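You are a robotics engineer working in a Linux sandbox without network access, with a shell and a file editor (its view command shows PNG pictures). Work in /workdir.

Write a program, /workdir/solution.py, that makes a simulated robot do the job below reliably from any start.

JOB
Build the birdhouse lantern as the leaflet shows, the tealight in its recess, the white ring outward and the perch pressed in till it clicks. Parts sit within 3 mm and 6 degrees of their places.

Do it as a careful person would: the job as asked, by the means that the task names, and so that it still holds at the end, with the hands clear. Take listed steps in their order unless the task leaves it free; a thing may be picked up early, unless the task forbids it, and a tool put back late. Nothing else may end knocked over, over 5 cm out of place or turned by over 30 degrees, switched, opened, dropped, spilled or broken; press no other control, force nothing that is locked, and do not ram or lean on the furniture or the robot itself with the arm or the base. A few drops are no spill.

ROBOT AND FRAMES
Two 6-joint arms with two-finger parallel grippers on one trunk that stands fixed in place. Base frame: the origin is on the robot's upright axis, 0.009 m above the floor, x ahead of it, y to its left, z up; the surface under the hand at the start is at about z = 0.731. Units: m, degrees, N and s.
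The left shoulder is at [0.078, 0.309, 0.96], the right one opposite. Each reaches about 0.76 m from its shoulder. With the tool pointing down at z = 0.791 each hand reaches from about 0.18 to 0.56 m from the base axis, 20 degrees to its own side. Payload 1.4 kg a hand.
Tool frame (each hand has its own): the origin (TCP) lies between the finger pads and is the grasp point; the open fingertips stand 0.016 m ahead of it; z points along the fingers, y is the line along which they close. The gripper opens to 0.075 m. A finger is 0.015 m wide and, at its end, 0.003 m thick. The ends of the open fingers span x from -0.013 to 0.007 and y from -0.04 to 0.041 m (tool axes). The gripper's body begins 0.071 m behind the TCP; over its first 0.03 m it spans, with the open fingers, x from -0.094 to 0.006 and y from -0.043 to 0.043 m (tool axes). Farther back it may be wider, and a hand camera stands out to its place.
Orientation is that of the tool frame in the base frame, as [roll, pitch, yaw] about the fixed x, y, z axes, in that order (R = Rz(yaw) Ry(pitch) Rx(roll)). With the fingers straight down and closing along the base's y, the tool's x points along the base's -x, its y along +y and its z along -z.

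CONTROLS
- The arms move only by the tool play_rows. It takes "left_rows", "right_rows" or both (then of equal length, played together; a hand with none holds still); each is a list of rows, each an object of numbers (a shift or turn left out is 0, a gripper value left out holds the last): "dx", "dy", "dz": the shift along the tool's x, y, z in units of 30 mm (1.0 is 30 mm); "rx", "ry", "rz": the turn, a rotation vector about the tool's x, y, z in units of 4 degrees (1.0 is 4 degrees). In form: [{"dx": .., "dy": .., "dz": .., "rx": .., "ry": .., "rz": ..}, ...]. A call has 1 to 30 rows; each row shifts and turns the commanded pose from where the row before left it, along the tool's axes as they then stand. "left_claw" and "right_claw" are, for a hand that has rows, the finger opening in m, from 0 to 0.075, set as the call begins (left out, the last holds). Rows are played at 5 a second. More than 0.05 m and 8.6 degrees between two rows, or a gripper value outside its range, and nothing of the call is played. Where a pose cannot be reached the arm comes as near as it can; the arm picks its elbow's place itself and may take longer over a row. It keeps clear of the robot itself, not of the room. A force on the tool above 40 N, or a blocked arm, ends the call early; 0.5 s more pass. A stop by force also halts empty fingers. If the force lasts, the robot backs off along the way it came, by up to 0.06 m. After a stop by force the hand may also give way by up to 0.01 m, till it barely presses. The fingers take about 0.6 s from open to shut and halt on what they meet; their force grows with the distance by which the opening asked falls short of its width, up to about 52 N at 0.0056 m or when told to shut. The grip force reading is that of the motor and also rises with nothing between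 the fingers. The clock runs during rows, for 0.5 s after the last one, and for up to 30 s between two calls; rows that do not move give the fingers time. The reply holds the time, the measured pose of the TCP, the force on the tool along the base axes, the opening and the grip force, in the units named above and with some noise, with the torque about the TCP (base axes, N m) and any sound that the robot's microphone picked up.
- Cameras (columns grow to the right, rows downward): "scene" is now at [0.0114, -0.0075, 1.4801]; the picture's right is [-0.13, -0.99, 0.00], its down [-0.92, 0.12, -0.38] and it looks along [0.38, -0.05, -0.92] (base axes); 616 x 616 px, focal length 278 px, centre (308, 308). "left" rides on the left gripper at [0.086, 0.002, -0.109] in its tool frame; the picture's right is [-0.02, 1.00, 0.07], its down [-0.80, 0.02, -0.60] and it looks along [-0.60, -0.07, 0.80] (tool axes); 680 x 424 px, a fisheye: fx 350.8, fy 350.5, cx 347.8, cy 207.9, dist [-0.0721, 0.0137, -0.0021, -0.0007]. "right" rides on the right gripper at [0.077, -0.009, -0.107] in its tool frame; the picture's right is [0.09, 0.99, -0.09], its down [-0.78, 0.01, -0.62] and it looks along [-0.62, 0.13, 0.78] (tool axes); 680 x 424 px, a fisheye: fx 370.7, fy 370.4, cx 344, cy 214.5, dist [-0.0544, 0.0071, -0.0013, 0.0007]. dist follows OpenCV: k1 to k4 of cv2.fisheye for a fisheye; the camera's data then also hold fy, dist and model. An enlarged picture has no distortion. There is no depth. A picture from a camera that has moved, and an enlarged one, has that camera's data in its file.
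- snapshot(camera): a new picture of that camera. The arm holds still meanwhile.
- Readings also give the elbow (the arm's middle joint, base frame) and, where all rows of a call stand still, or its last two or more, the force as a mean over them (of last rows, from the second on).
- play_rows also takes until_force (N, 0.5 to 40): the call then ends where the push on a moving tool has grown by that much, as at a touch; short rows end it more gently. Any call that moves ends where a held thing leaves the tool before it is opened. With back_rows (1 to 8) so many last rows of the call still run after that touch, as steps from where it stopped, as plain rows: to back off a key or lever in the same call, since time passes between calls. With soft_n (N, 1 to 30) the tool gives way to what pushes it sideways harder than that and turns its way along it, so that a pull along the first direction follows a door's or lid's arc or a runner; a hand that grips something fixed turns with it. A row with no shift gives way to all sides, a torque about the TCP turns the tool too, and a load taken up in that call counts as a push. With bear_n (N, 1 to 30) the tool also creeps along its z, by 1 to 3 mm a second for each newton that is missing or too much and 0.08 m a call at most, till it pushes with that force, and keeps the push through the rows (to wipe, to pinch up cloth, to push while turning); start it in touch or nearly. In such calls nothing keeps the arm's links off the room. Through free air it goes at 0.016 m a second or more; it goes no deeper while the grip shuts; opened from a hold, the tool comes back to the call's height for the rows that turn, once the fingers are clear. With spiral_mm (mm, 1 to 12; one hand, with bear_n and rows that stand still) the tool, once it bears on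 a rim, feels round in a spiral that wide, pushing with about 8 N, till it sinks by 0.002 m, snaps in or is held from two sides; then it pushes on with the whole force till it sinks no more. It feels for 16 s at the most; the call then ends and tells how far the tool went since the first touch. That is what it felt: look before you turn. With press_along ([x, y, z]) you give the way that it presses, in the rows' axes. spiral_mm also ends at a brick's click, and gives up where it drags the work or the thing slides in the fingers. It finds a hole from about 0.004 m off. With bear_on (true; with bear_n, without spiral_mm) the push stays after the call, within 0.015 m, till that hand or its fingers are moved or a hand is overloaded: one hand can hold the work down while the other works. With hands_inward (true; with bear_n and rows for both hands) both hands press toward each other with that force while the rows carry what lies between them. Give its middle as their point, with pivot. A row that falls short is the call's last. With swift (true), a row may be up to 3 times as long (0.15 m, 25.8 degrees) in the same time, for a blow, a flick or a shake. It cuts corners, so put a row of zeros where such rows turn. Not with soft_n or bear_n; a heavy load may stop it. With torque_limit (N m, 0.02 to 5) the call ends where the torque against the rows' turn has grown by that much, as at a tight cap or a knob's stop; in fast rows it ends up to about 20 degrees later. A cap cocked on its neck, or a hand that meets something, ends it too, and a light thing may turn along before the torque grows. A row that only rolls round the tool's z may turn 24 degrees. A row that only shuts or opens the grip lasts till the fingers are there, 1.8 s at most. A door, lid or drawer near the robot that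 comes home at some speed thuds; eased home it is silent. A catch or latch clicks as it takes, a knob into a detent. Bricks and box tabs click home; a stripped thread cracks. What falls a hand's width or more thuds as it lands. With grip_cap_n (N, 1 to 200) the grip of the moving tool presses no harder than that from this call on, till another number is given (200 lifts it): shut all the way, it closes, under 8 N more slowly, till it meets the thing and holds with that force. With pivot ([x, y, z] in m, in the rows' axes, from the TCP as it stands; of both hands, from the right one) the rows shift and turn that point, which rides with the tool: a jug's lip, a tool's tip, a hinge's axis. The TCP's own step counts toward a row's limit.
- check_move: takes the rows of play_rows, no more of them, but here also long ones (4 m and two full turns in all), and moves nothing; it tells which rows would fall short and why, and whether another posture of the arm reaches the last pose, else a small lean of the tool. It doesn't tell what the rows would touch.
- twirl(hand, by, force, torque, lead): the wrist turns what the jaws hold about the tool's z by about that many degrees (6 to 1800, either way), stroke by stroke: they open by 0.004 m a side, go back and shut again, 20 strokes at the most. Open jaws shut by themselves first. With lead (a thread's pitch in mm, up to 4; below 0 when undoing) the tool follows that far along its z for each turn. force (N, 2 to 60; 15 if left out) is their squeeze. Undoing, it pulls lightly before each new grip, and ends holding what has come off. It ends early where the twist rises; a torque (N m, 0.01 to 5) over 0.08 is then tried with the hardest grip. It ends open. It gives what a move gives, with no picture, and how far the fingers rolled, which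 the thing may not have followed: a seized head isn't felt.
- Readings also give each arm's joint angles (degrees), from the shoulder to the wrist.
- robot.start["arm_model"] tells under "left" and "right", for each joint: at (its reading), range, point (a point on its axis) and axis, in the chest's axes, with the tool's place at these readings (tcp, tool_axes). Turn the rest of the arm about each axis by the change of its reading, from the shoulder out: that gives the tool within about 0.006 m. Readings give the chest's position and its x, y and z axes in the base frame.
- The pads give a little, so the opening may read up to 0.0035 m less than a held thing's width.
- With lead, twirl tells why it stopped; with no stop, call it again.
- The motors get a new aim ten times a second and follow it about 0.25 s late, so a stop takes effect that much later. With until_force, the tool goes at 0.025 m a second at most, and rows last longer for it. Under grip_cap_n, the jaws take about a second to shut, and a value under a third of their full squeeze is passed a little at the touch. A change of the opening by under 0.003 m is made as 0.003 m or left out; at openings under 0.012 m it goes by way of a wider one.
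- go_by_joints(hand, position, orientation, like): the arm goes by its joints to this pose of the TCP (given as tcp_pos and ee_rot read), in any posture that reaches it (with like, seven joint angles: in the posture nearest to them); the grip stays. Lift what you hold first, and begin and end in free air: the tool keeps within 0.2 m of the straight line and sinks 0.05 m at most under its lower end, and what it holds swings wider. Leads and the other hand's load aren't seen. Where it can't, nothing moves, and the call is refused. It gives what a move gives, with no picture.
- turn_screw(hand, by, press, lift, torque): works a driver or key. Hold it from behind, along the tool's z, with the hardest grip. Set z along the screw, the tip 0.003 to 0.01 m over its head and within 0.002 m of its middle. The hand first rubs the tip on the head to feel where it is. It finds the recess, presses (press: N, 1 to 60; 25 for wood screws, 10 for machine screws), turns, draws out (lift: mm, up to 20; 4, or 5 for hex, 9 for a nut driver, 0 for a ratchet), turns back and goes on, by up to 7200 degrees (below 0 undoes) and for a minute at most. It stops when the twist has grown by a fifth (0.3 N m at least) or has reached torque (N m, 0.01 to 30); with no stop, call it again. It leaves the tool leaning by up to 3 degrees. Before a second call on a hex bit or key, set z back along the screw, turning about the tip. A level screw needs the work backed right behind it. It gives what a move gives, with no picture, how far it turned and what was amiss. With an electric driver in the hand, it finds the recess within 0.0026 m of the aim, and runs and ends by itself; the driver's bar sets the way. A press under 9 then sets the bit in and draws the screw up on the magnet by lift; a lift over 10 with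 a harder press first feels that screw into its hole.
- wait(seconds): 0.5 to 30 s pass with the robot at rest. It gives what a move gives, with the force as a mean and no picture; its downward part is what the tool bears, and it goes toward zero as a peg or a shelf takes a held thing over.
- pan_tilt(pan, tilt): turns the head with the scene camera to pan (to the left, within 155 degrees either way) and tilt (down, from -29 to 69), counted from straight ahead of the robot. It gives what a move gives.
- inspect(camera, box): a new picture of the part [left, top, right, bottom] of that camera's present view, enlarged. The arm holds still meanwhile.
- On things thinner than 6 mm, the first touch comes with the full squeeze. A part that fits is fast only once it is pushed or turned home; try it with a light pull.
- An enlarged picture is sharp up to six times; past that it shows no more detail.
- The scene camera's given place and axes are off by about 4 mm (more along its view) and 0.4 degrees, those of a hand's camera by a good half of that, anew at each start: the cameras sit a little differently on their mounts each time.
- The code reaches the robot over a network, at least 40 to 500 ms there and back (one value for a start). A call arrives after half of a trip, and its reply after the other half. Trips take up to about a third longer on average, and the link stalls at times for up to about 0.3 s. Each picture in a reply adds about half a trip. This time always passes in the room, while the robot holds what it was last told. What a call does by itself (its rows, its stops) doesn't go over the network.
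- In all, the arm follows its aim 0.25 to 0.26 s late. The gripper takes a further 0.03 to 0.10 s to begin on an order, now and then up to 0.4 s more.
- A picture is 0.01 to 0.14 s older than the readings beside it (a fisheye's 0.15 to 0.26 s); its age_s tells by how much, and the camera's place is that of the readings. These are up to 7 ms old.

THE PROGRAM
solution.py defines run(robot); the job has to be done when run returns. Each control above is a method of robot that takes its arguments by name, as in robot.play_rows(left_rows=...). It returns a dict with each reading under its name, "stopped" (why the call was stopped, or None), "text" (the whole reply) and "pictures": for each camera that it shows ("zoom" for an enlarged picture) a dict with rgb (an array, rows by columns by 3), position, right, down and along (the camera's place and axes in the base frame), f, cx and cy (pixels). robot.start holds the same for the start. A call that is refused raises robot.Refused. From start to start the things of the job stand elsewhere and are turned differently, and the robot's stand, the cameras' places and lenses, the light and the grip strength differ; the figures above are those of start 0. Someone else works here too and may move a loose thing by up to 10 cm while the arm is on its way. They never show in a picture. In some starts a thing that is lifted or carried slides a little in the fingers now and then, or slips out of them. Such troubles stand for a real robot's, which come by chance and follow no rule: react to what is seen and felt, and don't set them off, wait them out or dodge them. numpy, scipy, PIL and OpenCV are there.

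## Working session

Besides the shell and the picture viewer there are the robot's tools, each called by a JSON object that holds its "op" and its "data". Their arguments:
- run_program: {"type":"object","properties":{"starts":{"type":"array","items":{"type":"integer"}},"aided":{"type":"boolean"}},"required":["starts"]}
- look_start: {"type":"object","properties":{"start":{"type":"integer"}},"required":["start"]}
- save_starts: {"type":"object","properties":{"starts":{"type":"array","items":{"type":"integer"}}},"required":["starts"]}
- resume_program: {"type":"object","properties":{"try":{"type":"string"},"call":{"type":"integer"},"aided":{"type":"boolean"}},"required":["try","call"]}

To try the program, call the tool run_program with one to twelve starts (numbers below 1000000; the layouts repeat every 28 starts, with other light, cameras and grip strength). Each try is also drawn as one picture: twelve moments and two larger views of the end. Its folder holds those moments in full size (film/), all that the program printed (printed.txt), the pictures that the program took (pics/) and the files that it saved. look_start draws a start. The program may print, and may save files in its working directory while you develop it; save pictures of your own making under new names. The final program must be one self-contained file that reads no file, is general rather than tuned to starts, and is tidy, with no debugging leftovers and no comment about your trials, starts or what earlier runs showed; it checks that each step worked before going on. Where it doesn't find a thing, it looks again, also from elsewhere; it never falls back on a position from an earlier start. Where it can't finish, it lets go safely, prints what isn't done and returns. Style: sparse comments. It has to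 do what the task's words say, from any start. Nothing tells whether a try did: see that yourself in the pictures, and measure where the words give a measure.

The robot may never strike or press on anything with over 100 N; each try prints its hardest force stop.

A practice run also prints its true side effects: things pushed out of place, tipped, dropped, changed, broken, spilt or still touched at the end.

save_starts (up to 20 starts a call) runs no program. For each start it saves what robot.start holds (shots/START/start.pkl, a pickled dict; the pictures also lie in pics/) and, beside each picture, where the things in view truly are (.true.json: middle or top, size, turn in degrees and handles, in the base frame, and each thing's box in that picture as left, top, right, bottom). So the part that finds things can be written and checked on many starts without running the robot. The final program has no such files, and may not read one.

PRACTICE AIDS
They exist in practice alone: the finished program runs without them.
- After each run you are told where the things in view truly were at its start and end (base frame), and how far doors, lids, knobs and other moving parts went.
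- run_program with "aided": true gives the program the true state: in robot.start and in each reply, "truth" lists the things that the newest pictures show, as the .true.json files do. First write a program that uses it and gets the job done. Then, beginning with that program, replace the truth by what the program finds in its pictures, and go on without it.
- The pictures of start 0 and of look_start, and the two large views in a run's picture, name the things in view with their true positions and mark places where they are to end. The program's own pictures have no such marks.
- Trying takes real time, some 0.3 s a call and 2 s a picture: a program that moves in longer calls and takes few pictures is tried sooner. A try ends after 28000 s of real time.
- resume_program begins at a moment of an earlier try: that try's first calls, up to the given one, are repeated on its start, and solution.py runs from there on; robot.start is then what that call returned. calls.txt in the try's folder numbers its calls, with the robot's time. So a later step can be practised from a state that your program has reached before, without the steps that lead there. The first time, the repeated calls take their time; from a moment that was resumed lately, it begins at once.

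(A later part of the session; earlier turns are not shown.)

```bash
cd /workdir && cat src/f_find.py
```

```text
# ---------------------------------------------------------------- finding things on the bench

# the colour by which a thing is spotted, and the width of that patch (m)
PATCHES = {"floor": ("brown", 0.12), "roof": ("red", 0.12), "bird": ("blue", 0.022), "perch": ("red", 0.015),
           "tealight": ("white", 0.034), "gable wall": ("green", 0.06), "entrance wall": ("yellow", 0.06),
           "low wall": ("teal", 0.06)}
FLAT = [(90, 0, 0), (-90, 0, 0)]
RESTS = {"tealight": [(0, 0, 0), (90, 0, 0), (137, 0, 0)], "roof": [(0, 0, 0), *FLAT, (0, 135, 0), (0, -135, 0)],
         "post": [*FLAT, (0, 0, 0), (180, 0, 0)], "bird": [(0, 0, 0), *FLAT], "perch": [(0, 0, 0)]} | dict.fromkeys(WALLS, FLAT[:1])
HALF_TURN = np.diag([-1.0, -1, 1, 1])
FINE = (2, 1.2, 0.7, 0.4)
FOUND, LIKELY, SURE, CERTAIN = 0.48, 0.6, 0.7, 0.8


def overhead(views, f=700):
    """Joins pictures of the scene camera into one that looks straight down."""
    right = unit(views[0].T[:3, 0] * (1, 1, 0))
    R, size = np.column_stack([right, np.cross(-Z, right), -Z]), (int(1.8 * f), int(1.25 * f))
    centre, rgb = (size[0] / 2, size[1] + 0.12 * f), np.zeros((*size[::-1], 3), np.uint8)

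    def lens(focal, middle):
        return np.array([[focal, 0, middle[0]], [0, focal, middle[1]], [0, 0, 1]])

    for view in views:
        H = lens(f, centre) @ R.T @ view.T[:3, :3] @ np.linalg.inv(lens(view.f[0], view.centre))
        cv2.warpPerspective(view.rgb, H, size, rgb, borderMode=cv2.BORDER_TRANSPARENT)
    return View(rgb, pose(views[0].origin, R), f, centre)


def likeness(tracks):
    """How well fitted tracks agree with their pictures in edges and in colour, from 0 to 1."""
    tracks = [t for t in tracks if len(t.edges)]
    total = sum(t.extent for t in tracks)
    return sum(t.support * (0.4 + 0.6 * t.paint()) * t.extent for t in tracks) / (total + 0.005)


def spread_of(part, sigmas):
    """A doubt along the part's own axes if it has a seat, and along those of the bench if it lies free."""
    return part.doubt(sigmas, None if part.parent else pose(part.middle))


def best_first(scored):
    return sorted(scored, key=lambda entry: -entry[0])


def surest(scored, name, least=FOUND):
    if not scored or best_first(scored)[0][0] < least:
        raise Trouble(f"the {name} is not in sight")
    return best_first(scored)[0][1:]


def on_face(leaflet, across=range(-200, 201, 20), up=range(20, 301, 20)):
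    return leaflet.place(grid(across, up, [0]) @ LEAFLET_FACE / 1000)


def colours_at(view, points):
    return sample(view.rgb, view.project(points)[None])[0]


def print_marks(view, leaflet):
    """How much a leaflet's face looks like paper with a bold title, from 0 to 1."""
    paper = np.median(colours_at(view, on_face(leaflet)), 0) + 1
    rim = np.mean(norm(colours_at(view, on_face(leaflet, up=(14, 150, 286))) / paper - 1) < 0.25)
    title = colours_at(view, on_face(leaflet, range(-200, 0, 2), (298, 303, 308))).reshape(5, -1, 3)
    ink = np.median((title.max(-1) < 0.72 * paper.max()).mean(1))
    return min(ink / 0.25, (1 - ink) / 0.2, 1) * min(rim / 0.7, 1) * (paper.min() > 0.68 * paper.max())


def find_leaflets(view, level, shown):
    """The leaflets, which stand side by side. They hide neither each other nor the things that are shown."""
    found, leaflets = [], []
    for u, v, swing in grid(np.linspace(0.06, 0.94, 9), np.linspace(0.3, 0.55, 4), (-45, -15, 15, 45)):
        foot = view.on_level(view.size * (u, v), level)
        part = Part("leaflet", upright(foot, np.arctan2(foot[1], foot[0]) + (swing - 90) * DEG))
        found.append((search(view, [part], part, part.doubt([40, 40, 20, 0, 0, 7]), (), 60), part))
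    found = [(search(view, [p], p, p.doubt([12, 12, 20, 0, 0, 3]), (), 130) * print_marks(view, p), p)
             for _, p in best_first(found)[:60]]
    for score, part in best_first(found):
        part.rescale((view.origin[2] - level) / (view.origin[2] - part.origin[2]), view.origin)
        apart = all(abs(p.local(part.origin)[0]) > 0.44 for p in leaflets) and norm(part.origin[:2]) > 0.5
        marks = np.concatenate([(p.middle + 4 * p.corners) / 5 for p in shown] + [on_face(p) for p in leaflets])
        plain = view.sees(part.middle) and not part.hides(marks, view.origin).any()
        if score > 0.26 and apart and plain:
            leaflets.append(part)
    return leaflets


def resting(kind, scale):
    """The poses in which a part can lie on the bench, the usual one first."""
    R = turn(np.array(RESTS[kind]) * DEG)
    ends = SHAPES[kind].edges[:, 0] + np.array([1, -1])[:, None, None] * SHAPES[kind].edges[:, 1]
    return pose(-(ends.reshape(-1, 3) @ R[:, 2].T).min(0)[:, None] * Z * scale, R)


def in_sight(view, points, blockers):
    hidden = [blocker.hides(points.reshape(-1, 3), view.origin).reshape(points.shape[:-1]) for blocker in blockers]
    return view.sees(points) & ~np.any(hidden, 0)


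def face_ring(wall, views, blockers):
    """Turns the entrance wall round if the pictures so far show its white ring on the other face. Tells whether it did."""
    for view in views:
        facing = -unit(wall.local(view.origin) - Z * 0.072)[1]
        band, paint = (wall.place(np.c_[ring(size, (0, 72)), np.full(24, 2.6 * np.sign(facing))] @ SIDEWAYS / 1000)
                       for size in (35, 52))
        shown = in_sight(view, band, blockers) & view.sees(paint)
        band, paint = (sample(view.rgb, view.project(points)[None]) for points in (band, paint))
        shown &= paint_map(paint, "yellow")[0] > 0.5
        pale = band[0].min(1) / (band[0].max(1) + 1.0) - paint[0].min(1) / (paint[0].max(1) + 1.0)
        weight = facing * abs(facing) * (abs(facing) * view.density(wall.middle) > 300)
        wall.signs = wall.signs - Y * weight * np.where(pale > 0.2, 1, -1)[shown].sum()
    if wrong := wall.signs[1] > 0.15:
        wall.seat, wall.signs = wall.seat @ HALF_TURN, -wall.signs
    return wrong


def face_grooves(post, views, blockers):
    """Turns a post by quarters till its grooves are where the pictures so far show them. Tells whether it did."""
    across = np.array([-6.2, 6.2, -1.6, -0.8, 0, 0.8, 1.6])[:, None]
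    for view, face in itertools.product(views, (X, Y, -X, -Y)):
        stripe = np.linspace(6 * Z, 74 * Z, 12) + 10.3 * face
        notch = np.linspace(7 * face, 8.6 * face, 3) + 80.3 * Z
        for line, normal in ((stripe, face), (notch, Z)):
            facing = unit(post.local(view.origin) - line[1] / 1000) @ normal
            if facing > max(0.25, 500 / view.density(post.middle)):
                points = post.place((line[:, None] + across * np.cross(Z, face)) / 1000)
                colours = sample(view.rgb, view.project(points))[in_sight(view, points, blockers).all(1)] + 8.0
                contrast = abs(np.log(colours[:, 2:, None] / colours[:, None, :2])).mean(-1).min(-1).max(-1)
                post.signs = post.signs + face * np.clip(contrast / 0.24 - 1, -1, 1).sum()
    turns = turn(np.arange(4)[:, None] * Z * np.pi / 2)
    k = (turns @ (X + Y) @ post.signs + (2, 0, 0, 0)).argmax()
    post.seat, post.signs = post.seat @ pose(R=turns[k]), post.signs @ turns[k]
    return k > 0


FACINGS = {"post": face_grooves, "entrance wall": face_ring}


class Clutter(Body):
    """The brightly painted pieces of other kits that a survey shows, taken as low lumps."""

    def __init__(self, survey):
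        super().__init__(np.eye(4))
        view, self.top = survey.map.shrunk(0.25), survey.level + 0.034
        painted = paint_map(view.rgb, "red") + paint_map(view.rgb, "teal") > 0.9
        points = view.on_level(np.argwhere(painted)[:, ::-1], survey.level + 0.015)
        for blocker, offset in itertools.product(survey.blockers, np.c_[ring(0.02, sides=5), np.full(5, -0.014)]):
            points = points[~blocker.hides(points + offset, view.origin) & (blocker.distance(points) > 0.015)]
        self.tree = KDTree(points[:, :2])

    def distance(self, points):
        found = points[..., 2] - self.top
        low = found < 0.03
        found[low] = np.maximum(found[low], self.tree.query(points[low, :2], distance_upper_bound=0.07)[0] - 0.004)
        return found


def changes(now, then):
    """A picture that is white where two pictures from one place differ by more than their exposure."""
    ratio = np.log(np.divide(*(cv2.GaussianBlur(view.rgb + 30.0, (0, 0), 2) for view in (now, then))))
    return View(np.uint8(255 * (abs(ratio - np.median(ratio, (0, 1))) > 0.06)), now.seat, now.f, now.centre)


class Traces:
    """Where a lost part may lie: near the kit, and hidden from the scene camera or changed since its first survey."""

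    def __init__(self, site, scene, kind):
        view = self.view = overhead(list(map(changes, scene.views, site.first_survey.views))).shrunk(0.25)
        points = view.on_level(np.indices(view.size).T, scene.level + 0.024)
        suspect = (view.rgb.max(-1) > 60) | ~in_sight(view, points, scene.blockers)
        twins = [part for part in site.all_of(kind) if not part.lost]
        self.mask = cv2.dilate(np.float32(suspect), None) * site.on_bench(points, 0.2) * in_sight(view, points, twins)

    def cover(self, part, shifts=np.zeros((1, 3))):
        """The share of the part that lies in such places, for each shift of it."""
        points = 0.8 * part.place(part.shape.points[::3]) + 0.2 * part.middle
        return sample(self.mask, self.view.project(points + shifts[:, None])).mean(1)


class Survey:
    """Pictures of the bench from one point, in which things are found. The later ones are sharper tiles of the first."""

    def __init__(self, views, level, blockers):
        self.map, self.tiles = (overhead(views), views[1:]) if views[1:] else (views[0], views)
        self.views, self.level, self.blockers, self.traces, self.size_doubt = views, level, list(blockers), None, 0.0

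    def doubt(self, part, sigmas):
        """A thing of unknown size looks as if it were nearer or farther."""
        sight = np.r_[part.middle - self.map.origin, 0 * Z] * self.size_doubt
        return spread_of(part, sigmas) + np.outer(sight, sight)

    def refine(self, part, sigmas, others=(), riders=()):
        group = [part, *riders]
        tracks = [Track(tile, member, [*group, *others, *self.blockers]) for tile in self.tiles for member in group]
        fit(tracks, {part: self.doubt(part, sigmas)}, FINE)
        return likeness(tracks)

    def match(self, part, sigmas, riders=(), span=90):
        """Fits a thing, with what rides on it, from within these spreads. Gives their likeness."""
        search(self.map, [part, *riders], part, self.doubt(part, sigmas), [part, *riders, *self.blockers], span)
        return self.refine(part, np.minimum(sigmas, (3, 3, 8, 3, 3, 3)), (), riders)

    def openness(self, part):
        """A factor that is below 1 for a match that would be mostly hidden."""
        shown = sum(Track(tile, part, [part, *self.blockers]).extent for tile in self.tiles)
        return min(1.5 * shown / max(Track(self.map, part, [part]).extent, 2 * norm(part.shape.high - part.shape.low)), 1)

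    def seeds(self, part, by_colour):
        """Shifts that would put the part on each patch of its colour, or all over the bench, and their spread (mm)."""
        if by_colour:
            (colour, width), chart = PATCHES[part.kind], chart_of(self.map, 0.5)
            uv = 2 * chart.patches(colour, width * chart.view.f[0] / (self.map.origin[2] - self.level))
            painted = [solid for solid in part.shape.solids if solid.colour == colour][-1]
            mark, spread = part.place((painted.low + painted.high) @ painted.axes / 2), 5 + 160 * width
            count = 120 if colour == "white" else 20
        else:
            pitch = 30 if self.traces else 120
            uv = grid(*(np.arange(pitch / 2, n, pitch) for n in self.map.size))
            mark, spread, count = part.middle, pitch / 4.8, len(uv)
        spots = self.map.on_level(uv, mark[2])
        near = np.min([norm((spots - arm_base(hand))[:, :2]) for hand in HANDS], 0) < 0.8
        if self.traces and near.any():
            near &= self.traces.cover(part, spots - mark) > 0.55
        return spots[near][in_sight(self.map, spots[near] + Z * 0.02, self.blockers)][:count] - mark, spread

    def distinct(self, found, count=8):
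        kept = []
        for _, part in best_first(found):
            if len(kept) < count and all(norm(part.corners - p.corners).max() > 0.006 for p in kept):
                if not self.traces or self.traces.cover(part) > 0.75:
                    kept.append(part)
        return kept

    def rate(self, part, sigmas):
        score = self.match(part, sigmas, span=140)
        if part.kind in FACINGS and FACINGS[part.kind](part, self.tiles, [part, *self.blockers]):
            score = self.refine(part, sigmas)
        return score * self.openness(part), part

    def find(self, kind, scale, rests=(np.eye(4),), enough=LIKELY):
        """Matches for a thing of that kind in one of these resting poses, each with its likeness, the best first."""
        models = [Part(kind, upright(Z * self.level, yaw * DEG) @ rest, scale)
                  for rest in rests for yaw in range(0, 360 if lean_of(rest) else SYMMETRY.get(kind, 360), 30)]
        matches = []
        for by_colour in (True, False) if kind in PATCHES else (False,):
            found = []
            for model in models:
                shifts, spread = self.seeds(model, by_colour)
                for part in map(model.at, shifted(model.T, shifts)):
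                    doubt = self.doubt(part, [spread, spread, 0, 0, 0, 7])
                    found.append((search(self.map, [part], part, doubt, [part], 70), part))
            matches = best_first(matches + [self.rate(part, [3, 3, 0, 0, 0, 4]) for part in self.distinct(found)])
            if matches and (matches[0][0] > enough or self.traces and kind != "tealight"):
                break
        return matches

    def settle(self, part):
        """Moves a match along the line of sight till it rests on the bench or on something there."""
        shifts = np.arange(0.08, -0.25, -0.002)[:, None] * unit(part.middle - self.map.origin)
        points = part.place(part.shape.points) + shifts[:, None]
        gaps = np.min([points[..., 2] - self.level] + [b.distance(points) + 0.002 for b in self.blockers], (0, 2))
        part.put(shifted(part.T, shifts[(gaps > -0.001).argmax()]))

    def gap_around(self, part):
        return min(blocker.distance(part.place(part.shape.points)).min() for blocker in self.blockers)

    def prop(self, part):
        """Fits a match that rests on something else."""
        part.askew = True
        for sigmas in ([4, 4, 4, 5, 5, 5], [2, 2, 2, 2, 2, 2]):
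            self.settle(part)
            self.match(part, sigmas)
        self.settle(part)
        return self.rate(part, [1, 1, 1, 2, 2, 2])[0] * (self.gap_around(part) < 0.005), part

    def find_askew(self, near):
        """Matches that lie or lean on something, about where this one is."""
        if (upon := self.prop(copy.copy(near)))[0] > CERTAIN:
            return [upon]
        found, centre, reach = [], near.shape.corners.mean(0) * near.scale, 130 * norm(near.shape.high - near.shape.low)
        for R in Rotation.random(400, 0).as_matrix():
            part = near.at(pose(near.middle - R @ centre, R))
            found.append((search(self.map, [part], part, spread_of(part, [reach, reach, 0, 9, 9, 9]), [part], 36), part))
        return [(score - 0.06, part) for score, part in (upon, *map(self.prop, self.distinct(found, 16)))]

    def sightings(self, part):
        """Batches of matches for a lost part: in its rack or old place, resting on the bench, and lying anyhow."""
        for haunt in part.haunts:
            match = Part(part.kind, haunt.seat, part.scale, haunt.parent)
            sigmas = [4, 0.3, 0, 4, 0, 0.5] if haunt.parent and part.kind in WALLS else [2, 2, 0, 0, 0, 4]
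            if haunt.parent and haunt.chain[-1].kind == "floor":
                match, sigmas = part.at(haunt.T), [4, 4, 8, 4, 4, 4]
                match.askew = True
            yield [self.rate(match, sigmas)]
        level, fallen = self.find(part.kind, part.scale, resting(part.kind, part.scale)), part.middle[2] < self.level
        for k, (score, match) in enumerate(level):
            if all(norm(match.middle - other.middle) > 0.05 for _, other in level[:k]):
                room = self.gap_around(match)
                doubtful = room < (0.015 if fallen or score < LIKELY else -0.003)
                yield [(score + (0.03 if room > -0.003 else -0.1), match)] + (self.find_askew(match) if doubtful else [])

    def stand_walls(self, rack, walls):
        """Fits a rack and then its walls, which slide and lean in their slots. Gives their likeness."""
        parts = [rack, *walls]
        search(self.map, [rack], rack, rack.doubt([3, 3, 0, 0, 0, 1.5]), [*parts, *self.blockers], 250)
        self.refine(rack, [2, 2, 0, 0, 0, 1], parts)
        for wall in walls:
            search(self.map, [wall], wall, wall.doubt([4, 0.3, 0, 4, 0, 0.5]), parts)
        return np.mean([self.refine(wall, [2, 0.4, 0, 2, 0, 0.7], parts) for wall in walls])

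    def follow(self, root, riders):
        """Whether a thing is seen where it was. A rack or the floor is followed up to a hand's length."""
        homes = {part: part.seat for part in (root, *riders)}
        trials, walls = [(FOUND, homes)], riders * (root.kind == "wall rack")
        for spread, swing, yaw in [(3, 2, 0)] + [(40, 10, yaw) for yaw in (0, 40, -40) if root.kind not in RESTS]:
            if best_first(trials)[0][0] < SURE:
                root.seat = homes[root] @ upright(0 * Z, yaw * DEG)
                for wall in walls:
                    wall.seat = pose(wall.lodged[:3, 3], np.round(wall.seat[:3, :3]))
                score = self.match(root, [spread, spread, 0, 0, 0, swing], riders)
                if walls:
                    self.stand_walls(root, walls)
                    score = self.refine(root, [1, 1, 0, 0, 0, 1], (), riders)
                trials.append((score, {part: part.seat for part in homes}))
                for part in homes:
                    part.seat = best_first(trials)[0][1][part]
        return best_first(trials)[0][0] > FOUND

    def post_rack(self, scale):
        """The rack and its posts, each turned as its grooves show."""
        found = []
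        for (_, match), yaw in itertools.product(self.find("post rack", scale), (0, np.pi)):
            rack = match.at(match.T @ upright(0 * Z, yaw))
            posts = [Part("post", spot(x, y, 16, 0, scale), scale, rack) for x, y in RACK_SOCKETS]
            found.append((np.mean([self.refine(post, [1, 1, 0, 0, 0, 4], [rack, *posts]) for post in posts]), rack, posts))
        rack, posts = surest(found, "post rack")
        for post in posts:
            face_grooves(post, self.tiles, [rack, *posts, *self.blockers])
            self.refine(post, [0.5, 0.5, 0.5, 0, 0, 3], [rack, *posts])
        return [rack, *posts]

    def wall_rack(self, scale):
        """The rack and its walls, the entrance wall turned as its white ring shows."""
        found, gables = [], self.find("gable wall", scale, [pose(Z * 0.005)], enough=0.35)
        for (_, gable), (x, y) in itertools.product(gables[:3], RACK_SLOTS):
            rack = Part("wall rack", gable.T @ inverse(spot(x, y, 5, 0, scale)), scale)
            order = (("gable wall", x, y), ("entrance wall", -x, y), ("low wall", x, -y), ("low wall", -x, -y))
            parts = [rack] + [Part(kind, spot(a, b, 5, 0, scale), scale, rack) for kind, a, b in order]
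            found.append((search(self.map, parts, rack, rack.doubt([8, 8, 0, 0, 0, 4], gable.T), parts, 130), parts))
        (parts,) = surest([(self.stand_walls(parts[0], parts[1:]), parts) for _, parts in best_first(found)[:1]], "wall rack")
        face_ring(parts[2], self.tiles, parts)
        return parts

    def kit(self):
        """All of the kit, the floor first, and the leaflets. A loose part that isn't found counts as lost."""
        self.size_doubt = 0.035
        eye, (floor,) = self.map.origin, surest(self.find("floor", 0.99, enough=CERTAIN), "floor", CERTAIN)
        self.size_doubt = 0.0
        floor.rescale((eye[2] - self.level) / (eye[2] - floor.origin[2]), eye)
        parts = [floor, *self.wall_rack(floor.scale)]
        leaflets = find_leaflets(self.views[0], self.level, parts)
        self.blockers += parts + leaflets
        parts += self.post_rack(floor.scale)
        self.blockers += parts[-5:]
        for kind in ("roof", "bird", "perch", "tealight"):
            matches = self.find(kind, floor.scale, resting(kind, floor.scale)[:1])
            score, part = matches[0] if matches else (0, Part(kind, np.eye(4), floor.scale))
            part.lost = score < FOUND
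            parts.append(part)
            self.blockers.append(part)
        return parts, leaflets
```

```bash
cd /workdir && cat exp/hook.py; cat tools/look.py; ls runs | tail -16; cat runs/063_start242/log.txt | tail -60
```

```text
# ================================================================ dev hooks
import pickle, time, traceback, copyreg
np.set_printoptions(precision=4, suppress=True, linewidth=200)
def mm(g): return '[%.1f %.1f %.1f | %.1f %.1f %.1f]'%(*(g[:3]*1000),*(g[3:6]/DEG))
def freeze(o,memo):
    if isinstance(o,(Body,Errors,Site,Job,Planner,Clutter,Survey)):
        if id(o) in memo: return memo[id(o)][0]
        d={'__c':type(o).__name__}; memo[id(o)]=(d,o)
        for k,v in o.__dict__.items():
            if k in('robot','colours','shape','mishaps','traces','map') or k=='tiles' or k=='first_survey' and not memo.get('full'): continue
            d[k]=cv2.imencode('.jpg',v,[1,96,cv2.IMWRITE_JPEG_SAMPLING_FACTOR,cv2.IMWRITE_JPEG_SAMPLING_FACTOR_444] if o.dist is None and (o.f[0]>340 or o.size[0]!=616) else [1,10])[1] if k=='rgb' else freeze(v,memo)
        return d
    if isinstance(o,(list,tuple)): return type(o)(freeze(v,memo) for v in o)
    if isinstance(o,dict): return {'__d':freeze(list(o.items()),memo)}
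    return o
def thaw(d,memo,robot=None):
    if isinstance(d,dict) and '__c' in d:
        if id(d) in memo: return memo[id(d)]
        o=memo[id(d)]=object.__new__(globals()[d['__c']])
        for k,v in d.items():
            if k!='__c': setattr(o,k,thaw(v,memo,robot))
        if isinstance(o,View): View.__init__(o,cv2.imdecode(o.rgb,1),o.seat,o.f,o.centre,o.dist,o.parent)
        if isinstance(o,Part): o.__dict__={**Part(o.kind,o.seat).__dict__,**o.__dict__}
        if isinstance(o,(Arm,Site)): o.robot=robot
        if isinstance(o,Planner): o.__dict__.setdefault('goals',[]); o.snags=collections.Counter()
        if isinstance(o,Clutter): o.parent=None
        if isinstance(o,Site): o.__dict__.setdefault('clutter',[])
        if isinstance(o,Job): o.mishaps=(Trouble,); o.__dict__.setdefault('order',list(ORDER)); o.drags=collections.Counter(o.drags if isinstance(o.drags,dict) else {}); o.hunts=collections.Counter()
        return o
    if isinstance(d,(list,tuple)): return type(d)(thaw(v,memo,robot) for v in d)
    if isinstance(d,dict): return dict(thaw(d['__d'],memo,robot))
    return d
LOG={'n':0,'calls':0,'t0':time.time(),'job':None}
def wrap_method(cls,name,before=None,after=None):
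    old=getattr(cls,name)
    def new(self,*a,**k):
        c=before(self,*a,**k) if before else None
        r=old(self,*a,**k)
        if after: after(self,r,c,*a,**k)
        return r
    setattr(cls,name,new)
def short(p): return p.kind[:3]+('R' if 'rack' in p.kind else '')+('*' if isinstance(p.parent,Arm) else '')
def hooks():
    import builtins; f=open('log.txt','w'); globals()['print']=lambda *a,**k: builtins.print(*a,**{**k,'file':f,'flush':True})
    def sb(s,*a,**k):
        LOG['n']+=1; pickle.dump(freeze((LOG['job'],a),{}),open('look%03d.pkl'%LOG['n'],'wb')); return [x.T for x in s.arms],{p:p.seat for p in s.parts}
    def sa(s,r,c,views,parts,unsure,*a):
        print(' L%d c%d'%(LOG['n'],LOG['calls']),''.join(v.chain[-1].hand[0] if v.parent else 's' for v in views),' '.join('%s%.0f'%(short(p),q*100) for p,q in r.items()),
              *[x.hand[0]+mm(gap(T,x.T)) for x,T in zip(s.arms,c[0]) if norm(gap(T,x.T)[:3])>.0015],*[short(p)+mm(gap(c[1][p],p.seat)) for p in parts if p in c[1] and (p in unsure or norm(gap(c[1][p],p.seat)[:3])>.0012)])
    wrap_method(Site,'study',sb,sa)
    wrap_method(Site,'register',None,lambda s,r,c,v,*a:r or print('  view dropped',v.chain[-1].hand if v.parent else 'scene'))
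    def pa(s,p,c,*a):
        G=p.grasps.T[p.holds]; pit=lambda T:round(np.degrees(np.arctan2(-T[2,0],-T[2,2])))
        print('PLAN c%d t%.0f cpu%.0f'%(LOG['calls'],time.time()-LOG['t0'],time.process_time()),p.part.kind,'%.1f'%p.cost,p.arm.hand,(p.grasps.contacts[p.holds]*1000).round().tolist(),'pitch',pit(p.part.T@G[0]),pit(p.seat.T@G[-1]),'skew','%d/%d'%tuple(np.round(p.skew/DEG)),'slide',p.slide,(p.seat.seat[:2,3]*1000).round(),'' if p.seat.parent else 'RELAY')
    for name in ('step','review','press'): wrap_method(Job,name,lambda s,*a:pickle.dump(freeze((s,a),{'full':1}),open('job%03d.pkl'%LOG['calls'],'wb')))
    wrap_method(Job,'fetch',lambda s,p:pa(s,p,0))
    wrap_method(Job,'drag',lambda s,arm,root,T,shift,f:(print('DRAG c%d'%LOG['calls'],root.kind,arm.hand,(shift*1000).round()[:2],'%dN'%f),root.T)[1],lambda s,r,c,arm,root,*a:print('dragged',mm(gap(c,root.T))))
    def ha(s,m,c,part,scene): print('HUNT c%d'%LOG['calls'],part.kind,*LOG.pop('sight',[]),*((m.parent and m.parent.kind,(m.middle*1000).round(),'lean %.0f'%(lean_of(m.T)/DEG),'askew'*m.askew) if m else ['NONE']),'%.0fs'%(time.process_time()-c))
    wrap_method(Job,'hunt',lambda *a:time.process_time(),ha)
    def sightings(s,part,old=Survey.sightings):
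        LOG.setdefault('sight',[]).append('/')
        for b in old(s,part): LOG['sight'].append('%.0f'%(100*max([q for q,_ in b],default=0))); yield b
    Survey.sightings=sightings
    wrap_method(Job,'centre_roof',None,lambda s,*a:print('ROOF off %.1f'%((s.site.all_of('roof')[0].origin-s.floor.origin)@s.floor.T[:3,1]*1000)))
    wrap_method(Job,'lay_aside',lambda s,a:print('ASIDE c%d'%LOG['calls'],a.load.kind))
    xy=lambda g:'(%.0f %.0f %.0f)'%(*g[:2]*1000,g[5]/DEG)
    wrap_method(Job,'shove',lambda s,p:(print('SHOVE c%d'%LOG['calls'],p.seat.kind,p.part.kind[:3],p.arm.hand[0],'%.1f'%p.cost,xy(gap(s.site.first_places[p.part.chain[-1]].T,p.seat.T))),p.part.chain[-1])[1],lambda s,_,r,p:print('shoved',xy(gap(s.site.first_places[r].T,r.T))))
    def wa(s,r,c,arm,seat,*a,**k):
        part=arm.load; way=way_out(seat); F=np.column_stack([np.cross(Z, way), Z, way]) if part.kind == "perch" else seat.T[:3, :3]
        miss=r
        print('   miss',*(((miss-way*depth_of(seat))@F)*1000).round(1).tolist(),(gap(seat.T, part.T)[3:]@F/DEG).round(1).tolist(),(arm.force@F).round().astype(int).tolist())
    wrap_method(Job,'watch',None,wa)
    wrap_method(Arm,'grip',None,lambda s,r,c,o,*a:o==0 and print('  grip c%d %.1f mm %.1f N'%(LOG['calls'],s.opening*1000,r[s.hand+'_grasp_force'])))
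    wrap_method(Job,'__init__',lambda s,*a:LOG.update(job=s))
class Spy:
    def __init__(self,robot): self.r=robot; self.start=robot.start; self.Refused=robot.Refused
    def __getattr__(self,n):
        def call(**k):
            r=getattr(self.r,n)(**k); LOG['calls']+=1
            if n=='play_rows': LOG.setdefault('trace',{})[LOG['calls']]={**{k:v for k,v in r.items() if k not in('pictures','text')},**{a.hand+'_aim':a.aim for a in LOG['job'].site.arms}}
            odd=[l for l in r['text'].split('\n') if not l.startswith(('time','left_','right_','chest','head','left joints','right joints','stops so far')) and l.strip()] if n=='play_rows' else []
            if r['stopped'] or odd: print('  !c%d'%LOG['calls'],' '.join(odd).replace('approached as far as the arm can','')[:260])
            return r
        return call
def resumed(robot,path):
    o=thaw(pickle.load(open('/workdir/runs/'+path,'rb')),{},Spy(robot)); job=o[0] if isinstance(o,tuple) else o; LOG['job']=job
    for a in job.site.arms: a.note(robot.start)
    return job
def dump_end(job): pickle.dump(LOG.get('trace'),open('trace.pkl','wb')); pickle.dump(freeze(job,{'full':1}),open('end.pkl','wb')); print('END calls',LOG['calls'],'scale %.3f level %.4f'%(job.site.scale,job.site.level))
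def oops():
    import sys; e=sys.exc_info()[1]; print('TROUBLE',e) if isinstance(e,Trouble) else print(traceback.format_exc()[-500:])
def run(robot):
    hooks(); job=Job(Spy(robot)); job.mishaps=(Trouble,); globals().update(MOST_SETBACKS=9,MOST_REPEATS=2)
    try: job.prepare(); job.build(); job.tidy()
    except Exception: oops()
    try: job.stand_down()
    except Exception: oops()
    print('UNDONE',job.undone()); dump_end(job)
"look.py run(start no. or folder) n... [raw] [big] [full] : replays looks with the present code"
import os; os.path.exists("/workdir/tmp/a.png") and os.remove("/workdir/tmp/a.png")
exec(open('/workdir/tools/dev.py').read())
ims=[]; A=sys.argv[2:]; size=800 if 'big' in A else 520
for n in [a for a in A if a.isdigit()]:
    job,(views,parts,unsure,*more)=load_look(sys.argv[1],n); s=job.site
    r=s.study(views,parts,unsure,*more) if 'raw' not in A else {}
    print(n,' '.join('%s%.0f'%(short(p),q*100) for p,q in r.items()))
    for v in views:
        ts=s.tracks(v,parts)
        for t in ts: t.search(0.0003); t.misses()
        print('   ',v.chain[-1].hand[0] if v.parent else 's',' '.join('%s %.0f/%.0f/%.0f'%(short(t.part),t.support*100,t.paint()*100,t.extent*1000) for t in ts))
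        ims.append(overlay(v,[] if 'bare' in A else parts,[*s.things,*s.arms],size=size,crop=False if 'full' in A else (unsure if 'near' in A else parts),pad=40))
mont(ims,'/workdir/tmp/a.png',min(len(ims),2 if size>600 else 3))
060_start82
061_start71
062_start202
062_start206
062_start207
062_start211
062_start213
062_start214
062_start217
063_start211
063_start213
063_start230
063_start239
063_start242
063_start245
063_start248
 L93 c571 slr flo96 gab91 ent91 low92 low93 pos98 pos97 pos90 pos93 tea71 per*93 l[0.9 2.1 -1.3 | 0.1 0.3 0.3]
   miss [0.5, -0.7, 5.7] [-0.2, 0.1, -0.1] [0, 1, -1]
 L94 c580 lr flo90 gab81 ent87 low71 low81 pos98 pos92 pos87 pos94 tea64 per*87
   miss [0.2, 1.1, -4.4] [0.8, 1.0, -0.0] [-1, 0, 3]
 L95 c584 lr flo79 gab84 ent85 low71 low78 pos98 pos84 pos85 pos79 tea62 per*87 l[1.3 1.6 0.5 | 0.5 -1.0 -0.1] r[-0.7 -1.5 -0.5 | -0.1 0.1 0.4]
   miss [0.8, 1.7, -6.4] [0.8, 0.5, -0.1] [-2, 2, 9]
 L96 c589 lr flo89 gab83 ent81 low71 low81 pos96 pos79 pos86 pos81 tea58 per*83 l[2.0 2.7 1.0 | 0.3 -0.8 -0.2] r[-3.2 -2.6 -0.6 | -0.3 0.8 -0.6]
   miss [0.6, -0.5, -7.2] [-0.0, -1.4, 0.4] [1, 4, 9]
  !c591 heard: snap
 L97 c597 lr flo87 gab89 ent89 low80 low75 pos98 pos93 pos93 pos94 per95 tea58 l[-3.0 -3.3 1.4 | -0.2 0.1 -0.6] r[-3.0 1.1 -0.4 | -0.1 0.5 0.1] flo[2.4 0.3 -0.0 | 0.0 -0.0 0.2] per[0.2 0.1 0.2 | -0.2 -0.6 0.7]
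PLAN c597 t1579 cpu322 roof 2.8 left [[0.0, 0.0, 71.0]] pitch 10 10 skew 0/0 slide 0.0 [410.  -0.] RELAY
 L98 c602 sl roo94 l[-3.1 -2.6 -1.9 | 0.3 0.2 -0.0] roo[-1.5 -0.9 -0.0 | -0.0 -0.0 -0.2]
 L99 c604 l roo95
  grip c606 16.0 mm 56.8 N
 L100 c608 l roo*94 roo*[-1.9 0.6 -0.9 | 0.1 -0.1 0.0]
 L101 c612 slr flo97 roo*92 l[0.7 5.3 -1.4 | 0.7 0.4 0.2] r[-3.8 2.2 2.6 | 0.5 0.8 -0.2] flo[2.2 0.8 -0.3 | 0.0 -0.0 0.3] roo*[0.5 -0.3 1.3 | -0.1 0.1 0.0]
 L102 c620 sl roo93 l[0.1 1.0 -2.0 | -0.2 -0.2 0.2] roo[1.7 -1.8 0.2 | 0.0 0.0 0.3]
PLAN c620 t1611 cpu325 roof 0.3 right [[0.0, 0.0, 71.0]] pitch 40 40 skew 0/0 slide 0.002 [0. 0.] 
 L103 c625 sr roo93 r[-0.2 -0.9 -1.4 | -0.3 -0.2 0.4] roo[-1.0 0.2 0.2 | 0.0 0.0 -0.1]
 L104 c627 r roo92
  grip c629 16.0 mm 57.0 N
 L105 c631 r roo*93 roo*[1.3 -1.0 0.4 | -0.0 0.3 0.1]
 L106 c635 slr flo98 gab68 ent92 low79 low35 pos90 pos97 pos95 pos85 per88 roo*92 l[-1.1 -2.0 1.0 | 0.0 0.1 -0.1] r[-1.4 2.0 -0.1 | -0.2 0.1 -0.1] roo*[-0.2 0.3 0.2 | -0.0 0.0 -0.2]
   miss [3.5, 2.8, 19.1] [4.0, 2.7, 20.6] [1.0, -0.2, -0.3] [3, 5, -1]
 L107 c641 slr flo97 gab78 ent94 low88 low34 pos95 pos95 pos95 pos81 per89 roo*91 roo*[0.4 0.0 -0.4 | -0.1 0.0 0.0]
   miss [0.1, -1.7, 6.8] [-0.3, -1.7, 6.6] [-0.2, 0.4, 0.3] [0, 0, -1]
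 L108 c650 lr flo82 gab64 ent88 low65 low4 pos84 pos90 pos34 pos82 per70 tea62 roo*92 roo*[-0.1 0.5 -0.1 | -0.1 0.0 -0.1]
   miss [-0.7, 2.3, -7.0] [-0.1, 2.3, -6.3] [0.4, 0.1, -0.2] [-1, -1, 0]
 L109 c653 lr flo83 gab48 ent60 low69 low4 pos83 pos94 pos40 pos81 per75 tea69 roo*92 roo*[-0.3 -0.6 0.5 | 0.1 -0.1 0.0]
   miss [-0.6, 0.4, -12.6] [-0.3, 0.4, -12.7] [-0.1, 0.0, -0.1] [0, 0, -1]
 L110 c655 s flo98 ent93 low91 pos91 pos96 pos96 roo93 per89 tea5 flo[1.4 -0.8 0.0 | -0.0 -0.0 -0.1] roo[2.2 2.1 3.3 | 0.3 -0.1 0.4]
  grip c656 15.7 mm 57.0 N
 L111 c661 s flo96 gab3 ent93 low91 pos91 pos94 pos95 roo92 per88 tea3 roo[-0.4 -1.1 0.6 | -0.1 0.0 -0.2]
ROOF off 1.0
 L112 c664 lr flo87 gab48 low69 low4 pos86 pos93 pos35 pos83 roo92 per73 r[-0.1 2.0 -0.4 | 0.1 0.0 0.1] roo[0.6 -3.1 -3.8 | -0.1 0.2 -0.0]
 L113 c667 slr flo96 gab51 ent94 low91 low3 pos90 pos94 pos95 pos83 roo93 per87 tea3 r[0.1 -1.4 -0.4 | -0.2 -0.0 -0.0] flo[-1.1 0.7 -0.0 | 0.0 0.0 -0.1] roo[-0.3 -1.2 -0.4 | 0.2 0.3 0.2]
PLAN c667 t1685 cpu332 bird 4.1 left [[3.0, 0.0, 30.0]] pitch 50 50 skew 0/0 slide 0.001 [0. 0.] 
 L114 c672 l bir25 bir[0.0 0.0 0.0 | 0.0 0.0 0.0]
Setback: the bird is not where it was
HUNT c681 bird / 5 76 None [356. -17. 740.] lean 90  2s
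PLAN c681 t1730 cpu346 bird 8.2 right [[0.0, 0.0, 4.0], [11.0, 0.0, 41.0]] pitch 0 80 skew 0/0 slide 0.001 [0. 0.] 
 L115 c687 sr bir68 r[-1.3 -3.8 -1.7 | -1.0 0.2 -0.3] bir[-0.2 0.1 0.0 | -0.0 -0.0 0.1]
 L116 c689 r bir63
  grip c693 11.6 mm 56.6 N
Setback: the fingers missed the bird
HUNT c704 bird / 4 74 None [356. -18. 740.] lean 90  1s
PLAN c704 t1784 cpu359 bird 9.5 right [[0.0, 0.0, 4.0], [11.0, 0.0, 41.0]] pitch 10 80 skew 0/0 slide 0.001 [0. 0.] 
 L117 c710 sr bir70 bir[-0.5 -0.1 -0.0 | -0.0 -0.0 -0.1]
 L118 c712 r bir59
  grip c715 11.8 mm 56.8 N
Setback: the fingers missed the bird
HUNT c747 bird / 4 70 70 73 / 0 0 0 29 27 30 28 30 / 0 0 0 31 29 / 28 64 65 75 / 24 68 67 71 / 14 73 74 78 / 13 74 75 80 / 0 0 0 28 33 32 / 0 0 0 27 33 30 / 7 73 72 75 / 7 72 71 75 / 10 58 57 62 / 10 57 58 61 None [359. -25. 740.] lean 90  113s
PLAN c747 t2093 cpu482 bird 10.9 right [[0.0, 0.0, 4.0], [11.0, 0.0, 41.0]] pitch 0 80 skew 0/0 slide 0.001 [0. 0.] 
 L119 c753 sr bir68 r[-0.7 -1.7 -0.9 | -0.5 0.2 -0.6] bir[-2.8 7.4 -0.0 | -0.0 -0.0 0.4]
 L120 c755 r bir63
  grip c758 11.8 mm 57.3 N
Setback: the fingers missed the bird
TROUBLE the fingers missed the bird
UNDONE ['bird']
END calls 762 scale 1.028 level 0.7331
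```

```bash
cd /workdir && python tools/look.py 063_start242 114 115 116 118 && ls runs/063_start242 | grep -v -e look -e job; cat src/c_kit.py | sed -n 40,75p
```

```text
114 bir25
    l bir 13/0/179
115 bir67
    s bir 89/57/288
    r bir 89/54/331
116 bir63
    r bir 86/57/326
118 bir58
    r bir 82/52/320
calls.txt
end.pkl
film
film.png
log.txt
pics
printed.txt
solution.py
trace.pkl
                  Prism(FINGER_BACK, *sorted((4.3 * side, 6.8 * side)), None, [side * Y, Z, side * X])])


SHAPES = {
    "floor": Shape([Prism(oblong(150, 134, 7), 0, 16, "brown")],
                   [Prism(oblong(13.3, 13.3, centre=c), 3.6, 16) for c in SOCKETS] + [Prism(ring(41), 10.5, 16)]),
    "post rack": Shape([Prism(oblong(210, 110, 6), 0, 16)],
                       [Prism(oblong(13.3, 13.3, centre=c), 3.6, 16) for c in RACK_SOCKETS]
                       + [Prism(ring(7.4, (60, 0), 12), 6, 16)]),
    "wall rack": Shape([Prism(oblong(220, 110, 6), 0, 19)], [Prism(oblong(93, 5.5, centre=c), 5, 19) for c in RACK_SLOTS]),
    "tealight": Shape([Prism(ring(38), 0, 18.6, "white"), Prism(ring(7.4, sides=12), 18.6, 32)]),
    "post": Shape([Prism(POST, 0, 80), Prism(oblong(11.6, 11.6), -11, 0)]),
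    "low wall": Shape([board(oblong(72.4, 80, centre=(0, 40)), "teal")], [board(heart(48))]),
    "gable wall": Shape([board(GABLE, "green")], [board(heart(68))]),
    "entrance wall": Shape([board(GABLE, "yellow")], [board(ring(28.4, (0, 72))), board(ring(6.2, (0, 40), 12))]),
    "perch": Shape([rod(5.45, 12, 0, 6.3), rod(3.6, 12, 6.3, 7.3), rod(16.3, 6, -3.5, -0.55, "red"), rod(15.2, 6, -4.1, 0, "red"),
                    rod(8.2, 12, -24, -4.1), rod(16.15, 6, -39.6, -24.6, "red"), rod(14.9, 6, -40.2, -24, "red")]),
    "roof": Shape([board(SLOPES, "red", 61.8), Prism(oblong(16, 125.8), 53.8, 74.2, "white")],
                  [Prism(ring(7, sides=12), 62, 74.2)]),
    "bird": Shape([board(BIRD, "blue", 6.3), board(WING, None, 6.6), board([(20, 36), (26.3, 38.2), (20, 40.6)], None, 2.5),
                   Prism(ring(6, sides=12), 0, 11), Prism(ring(13, sides=12), 11, 16)]),
    "leaflet": Shape([Prism(oblong(440, 322, centre=(0, 161)), -3, 0, "white", LEAFLET_FACE)],
                     [Prism(oblong(420, 139, centre=(0, up)), -0.5, 0, None, LEAFLET_FACE) for up in (80, 219)]),
    "plate": Shape([Prism(oblong(320, 874), 790, 861), Prism(oblong(80, 80, centre=(-30, 0)), 861, 1400),
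                    *(Prism(ring(90, (60, y), 8), 861, 920) for y in (300, -300))]),
    "finger": finger(1),
    "thumb": finger(-1),
    "palm": Shape([Prism(oblong(100, 90, centre=(-44, 0)), -88, -57), Prism(ring(60, (-44, 0), 12), -195, -88),
                   Prism(oblong(30, 36, centre=(-80, 0)), -112, -88), Prism(oblong(90, 18, centre=(30, 0)), -128, -112),
                   Prism(oblong(36, 44, centre=(96, 0)), -144, -112)]),
}
SYMMETRY = {"floor": 180, "roof": 180, "gable wall": 180, "low wall": 180, "post rack": 180, "tealight": 15}


def spot(x, y, z, yaw, scale):
    return upright(np.array([x, y, z]) * scale / 1000, yaw * DEG)
```

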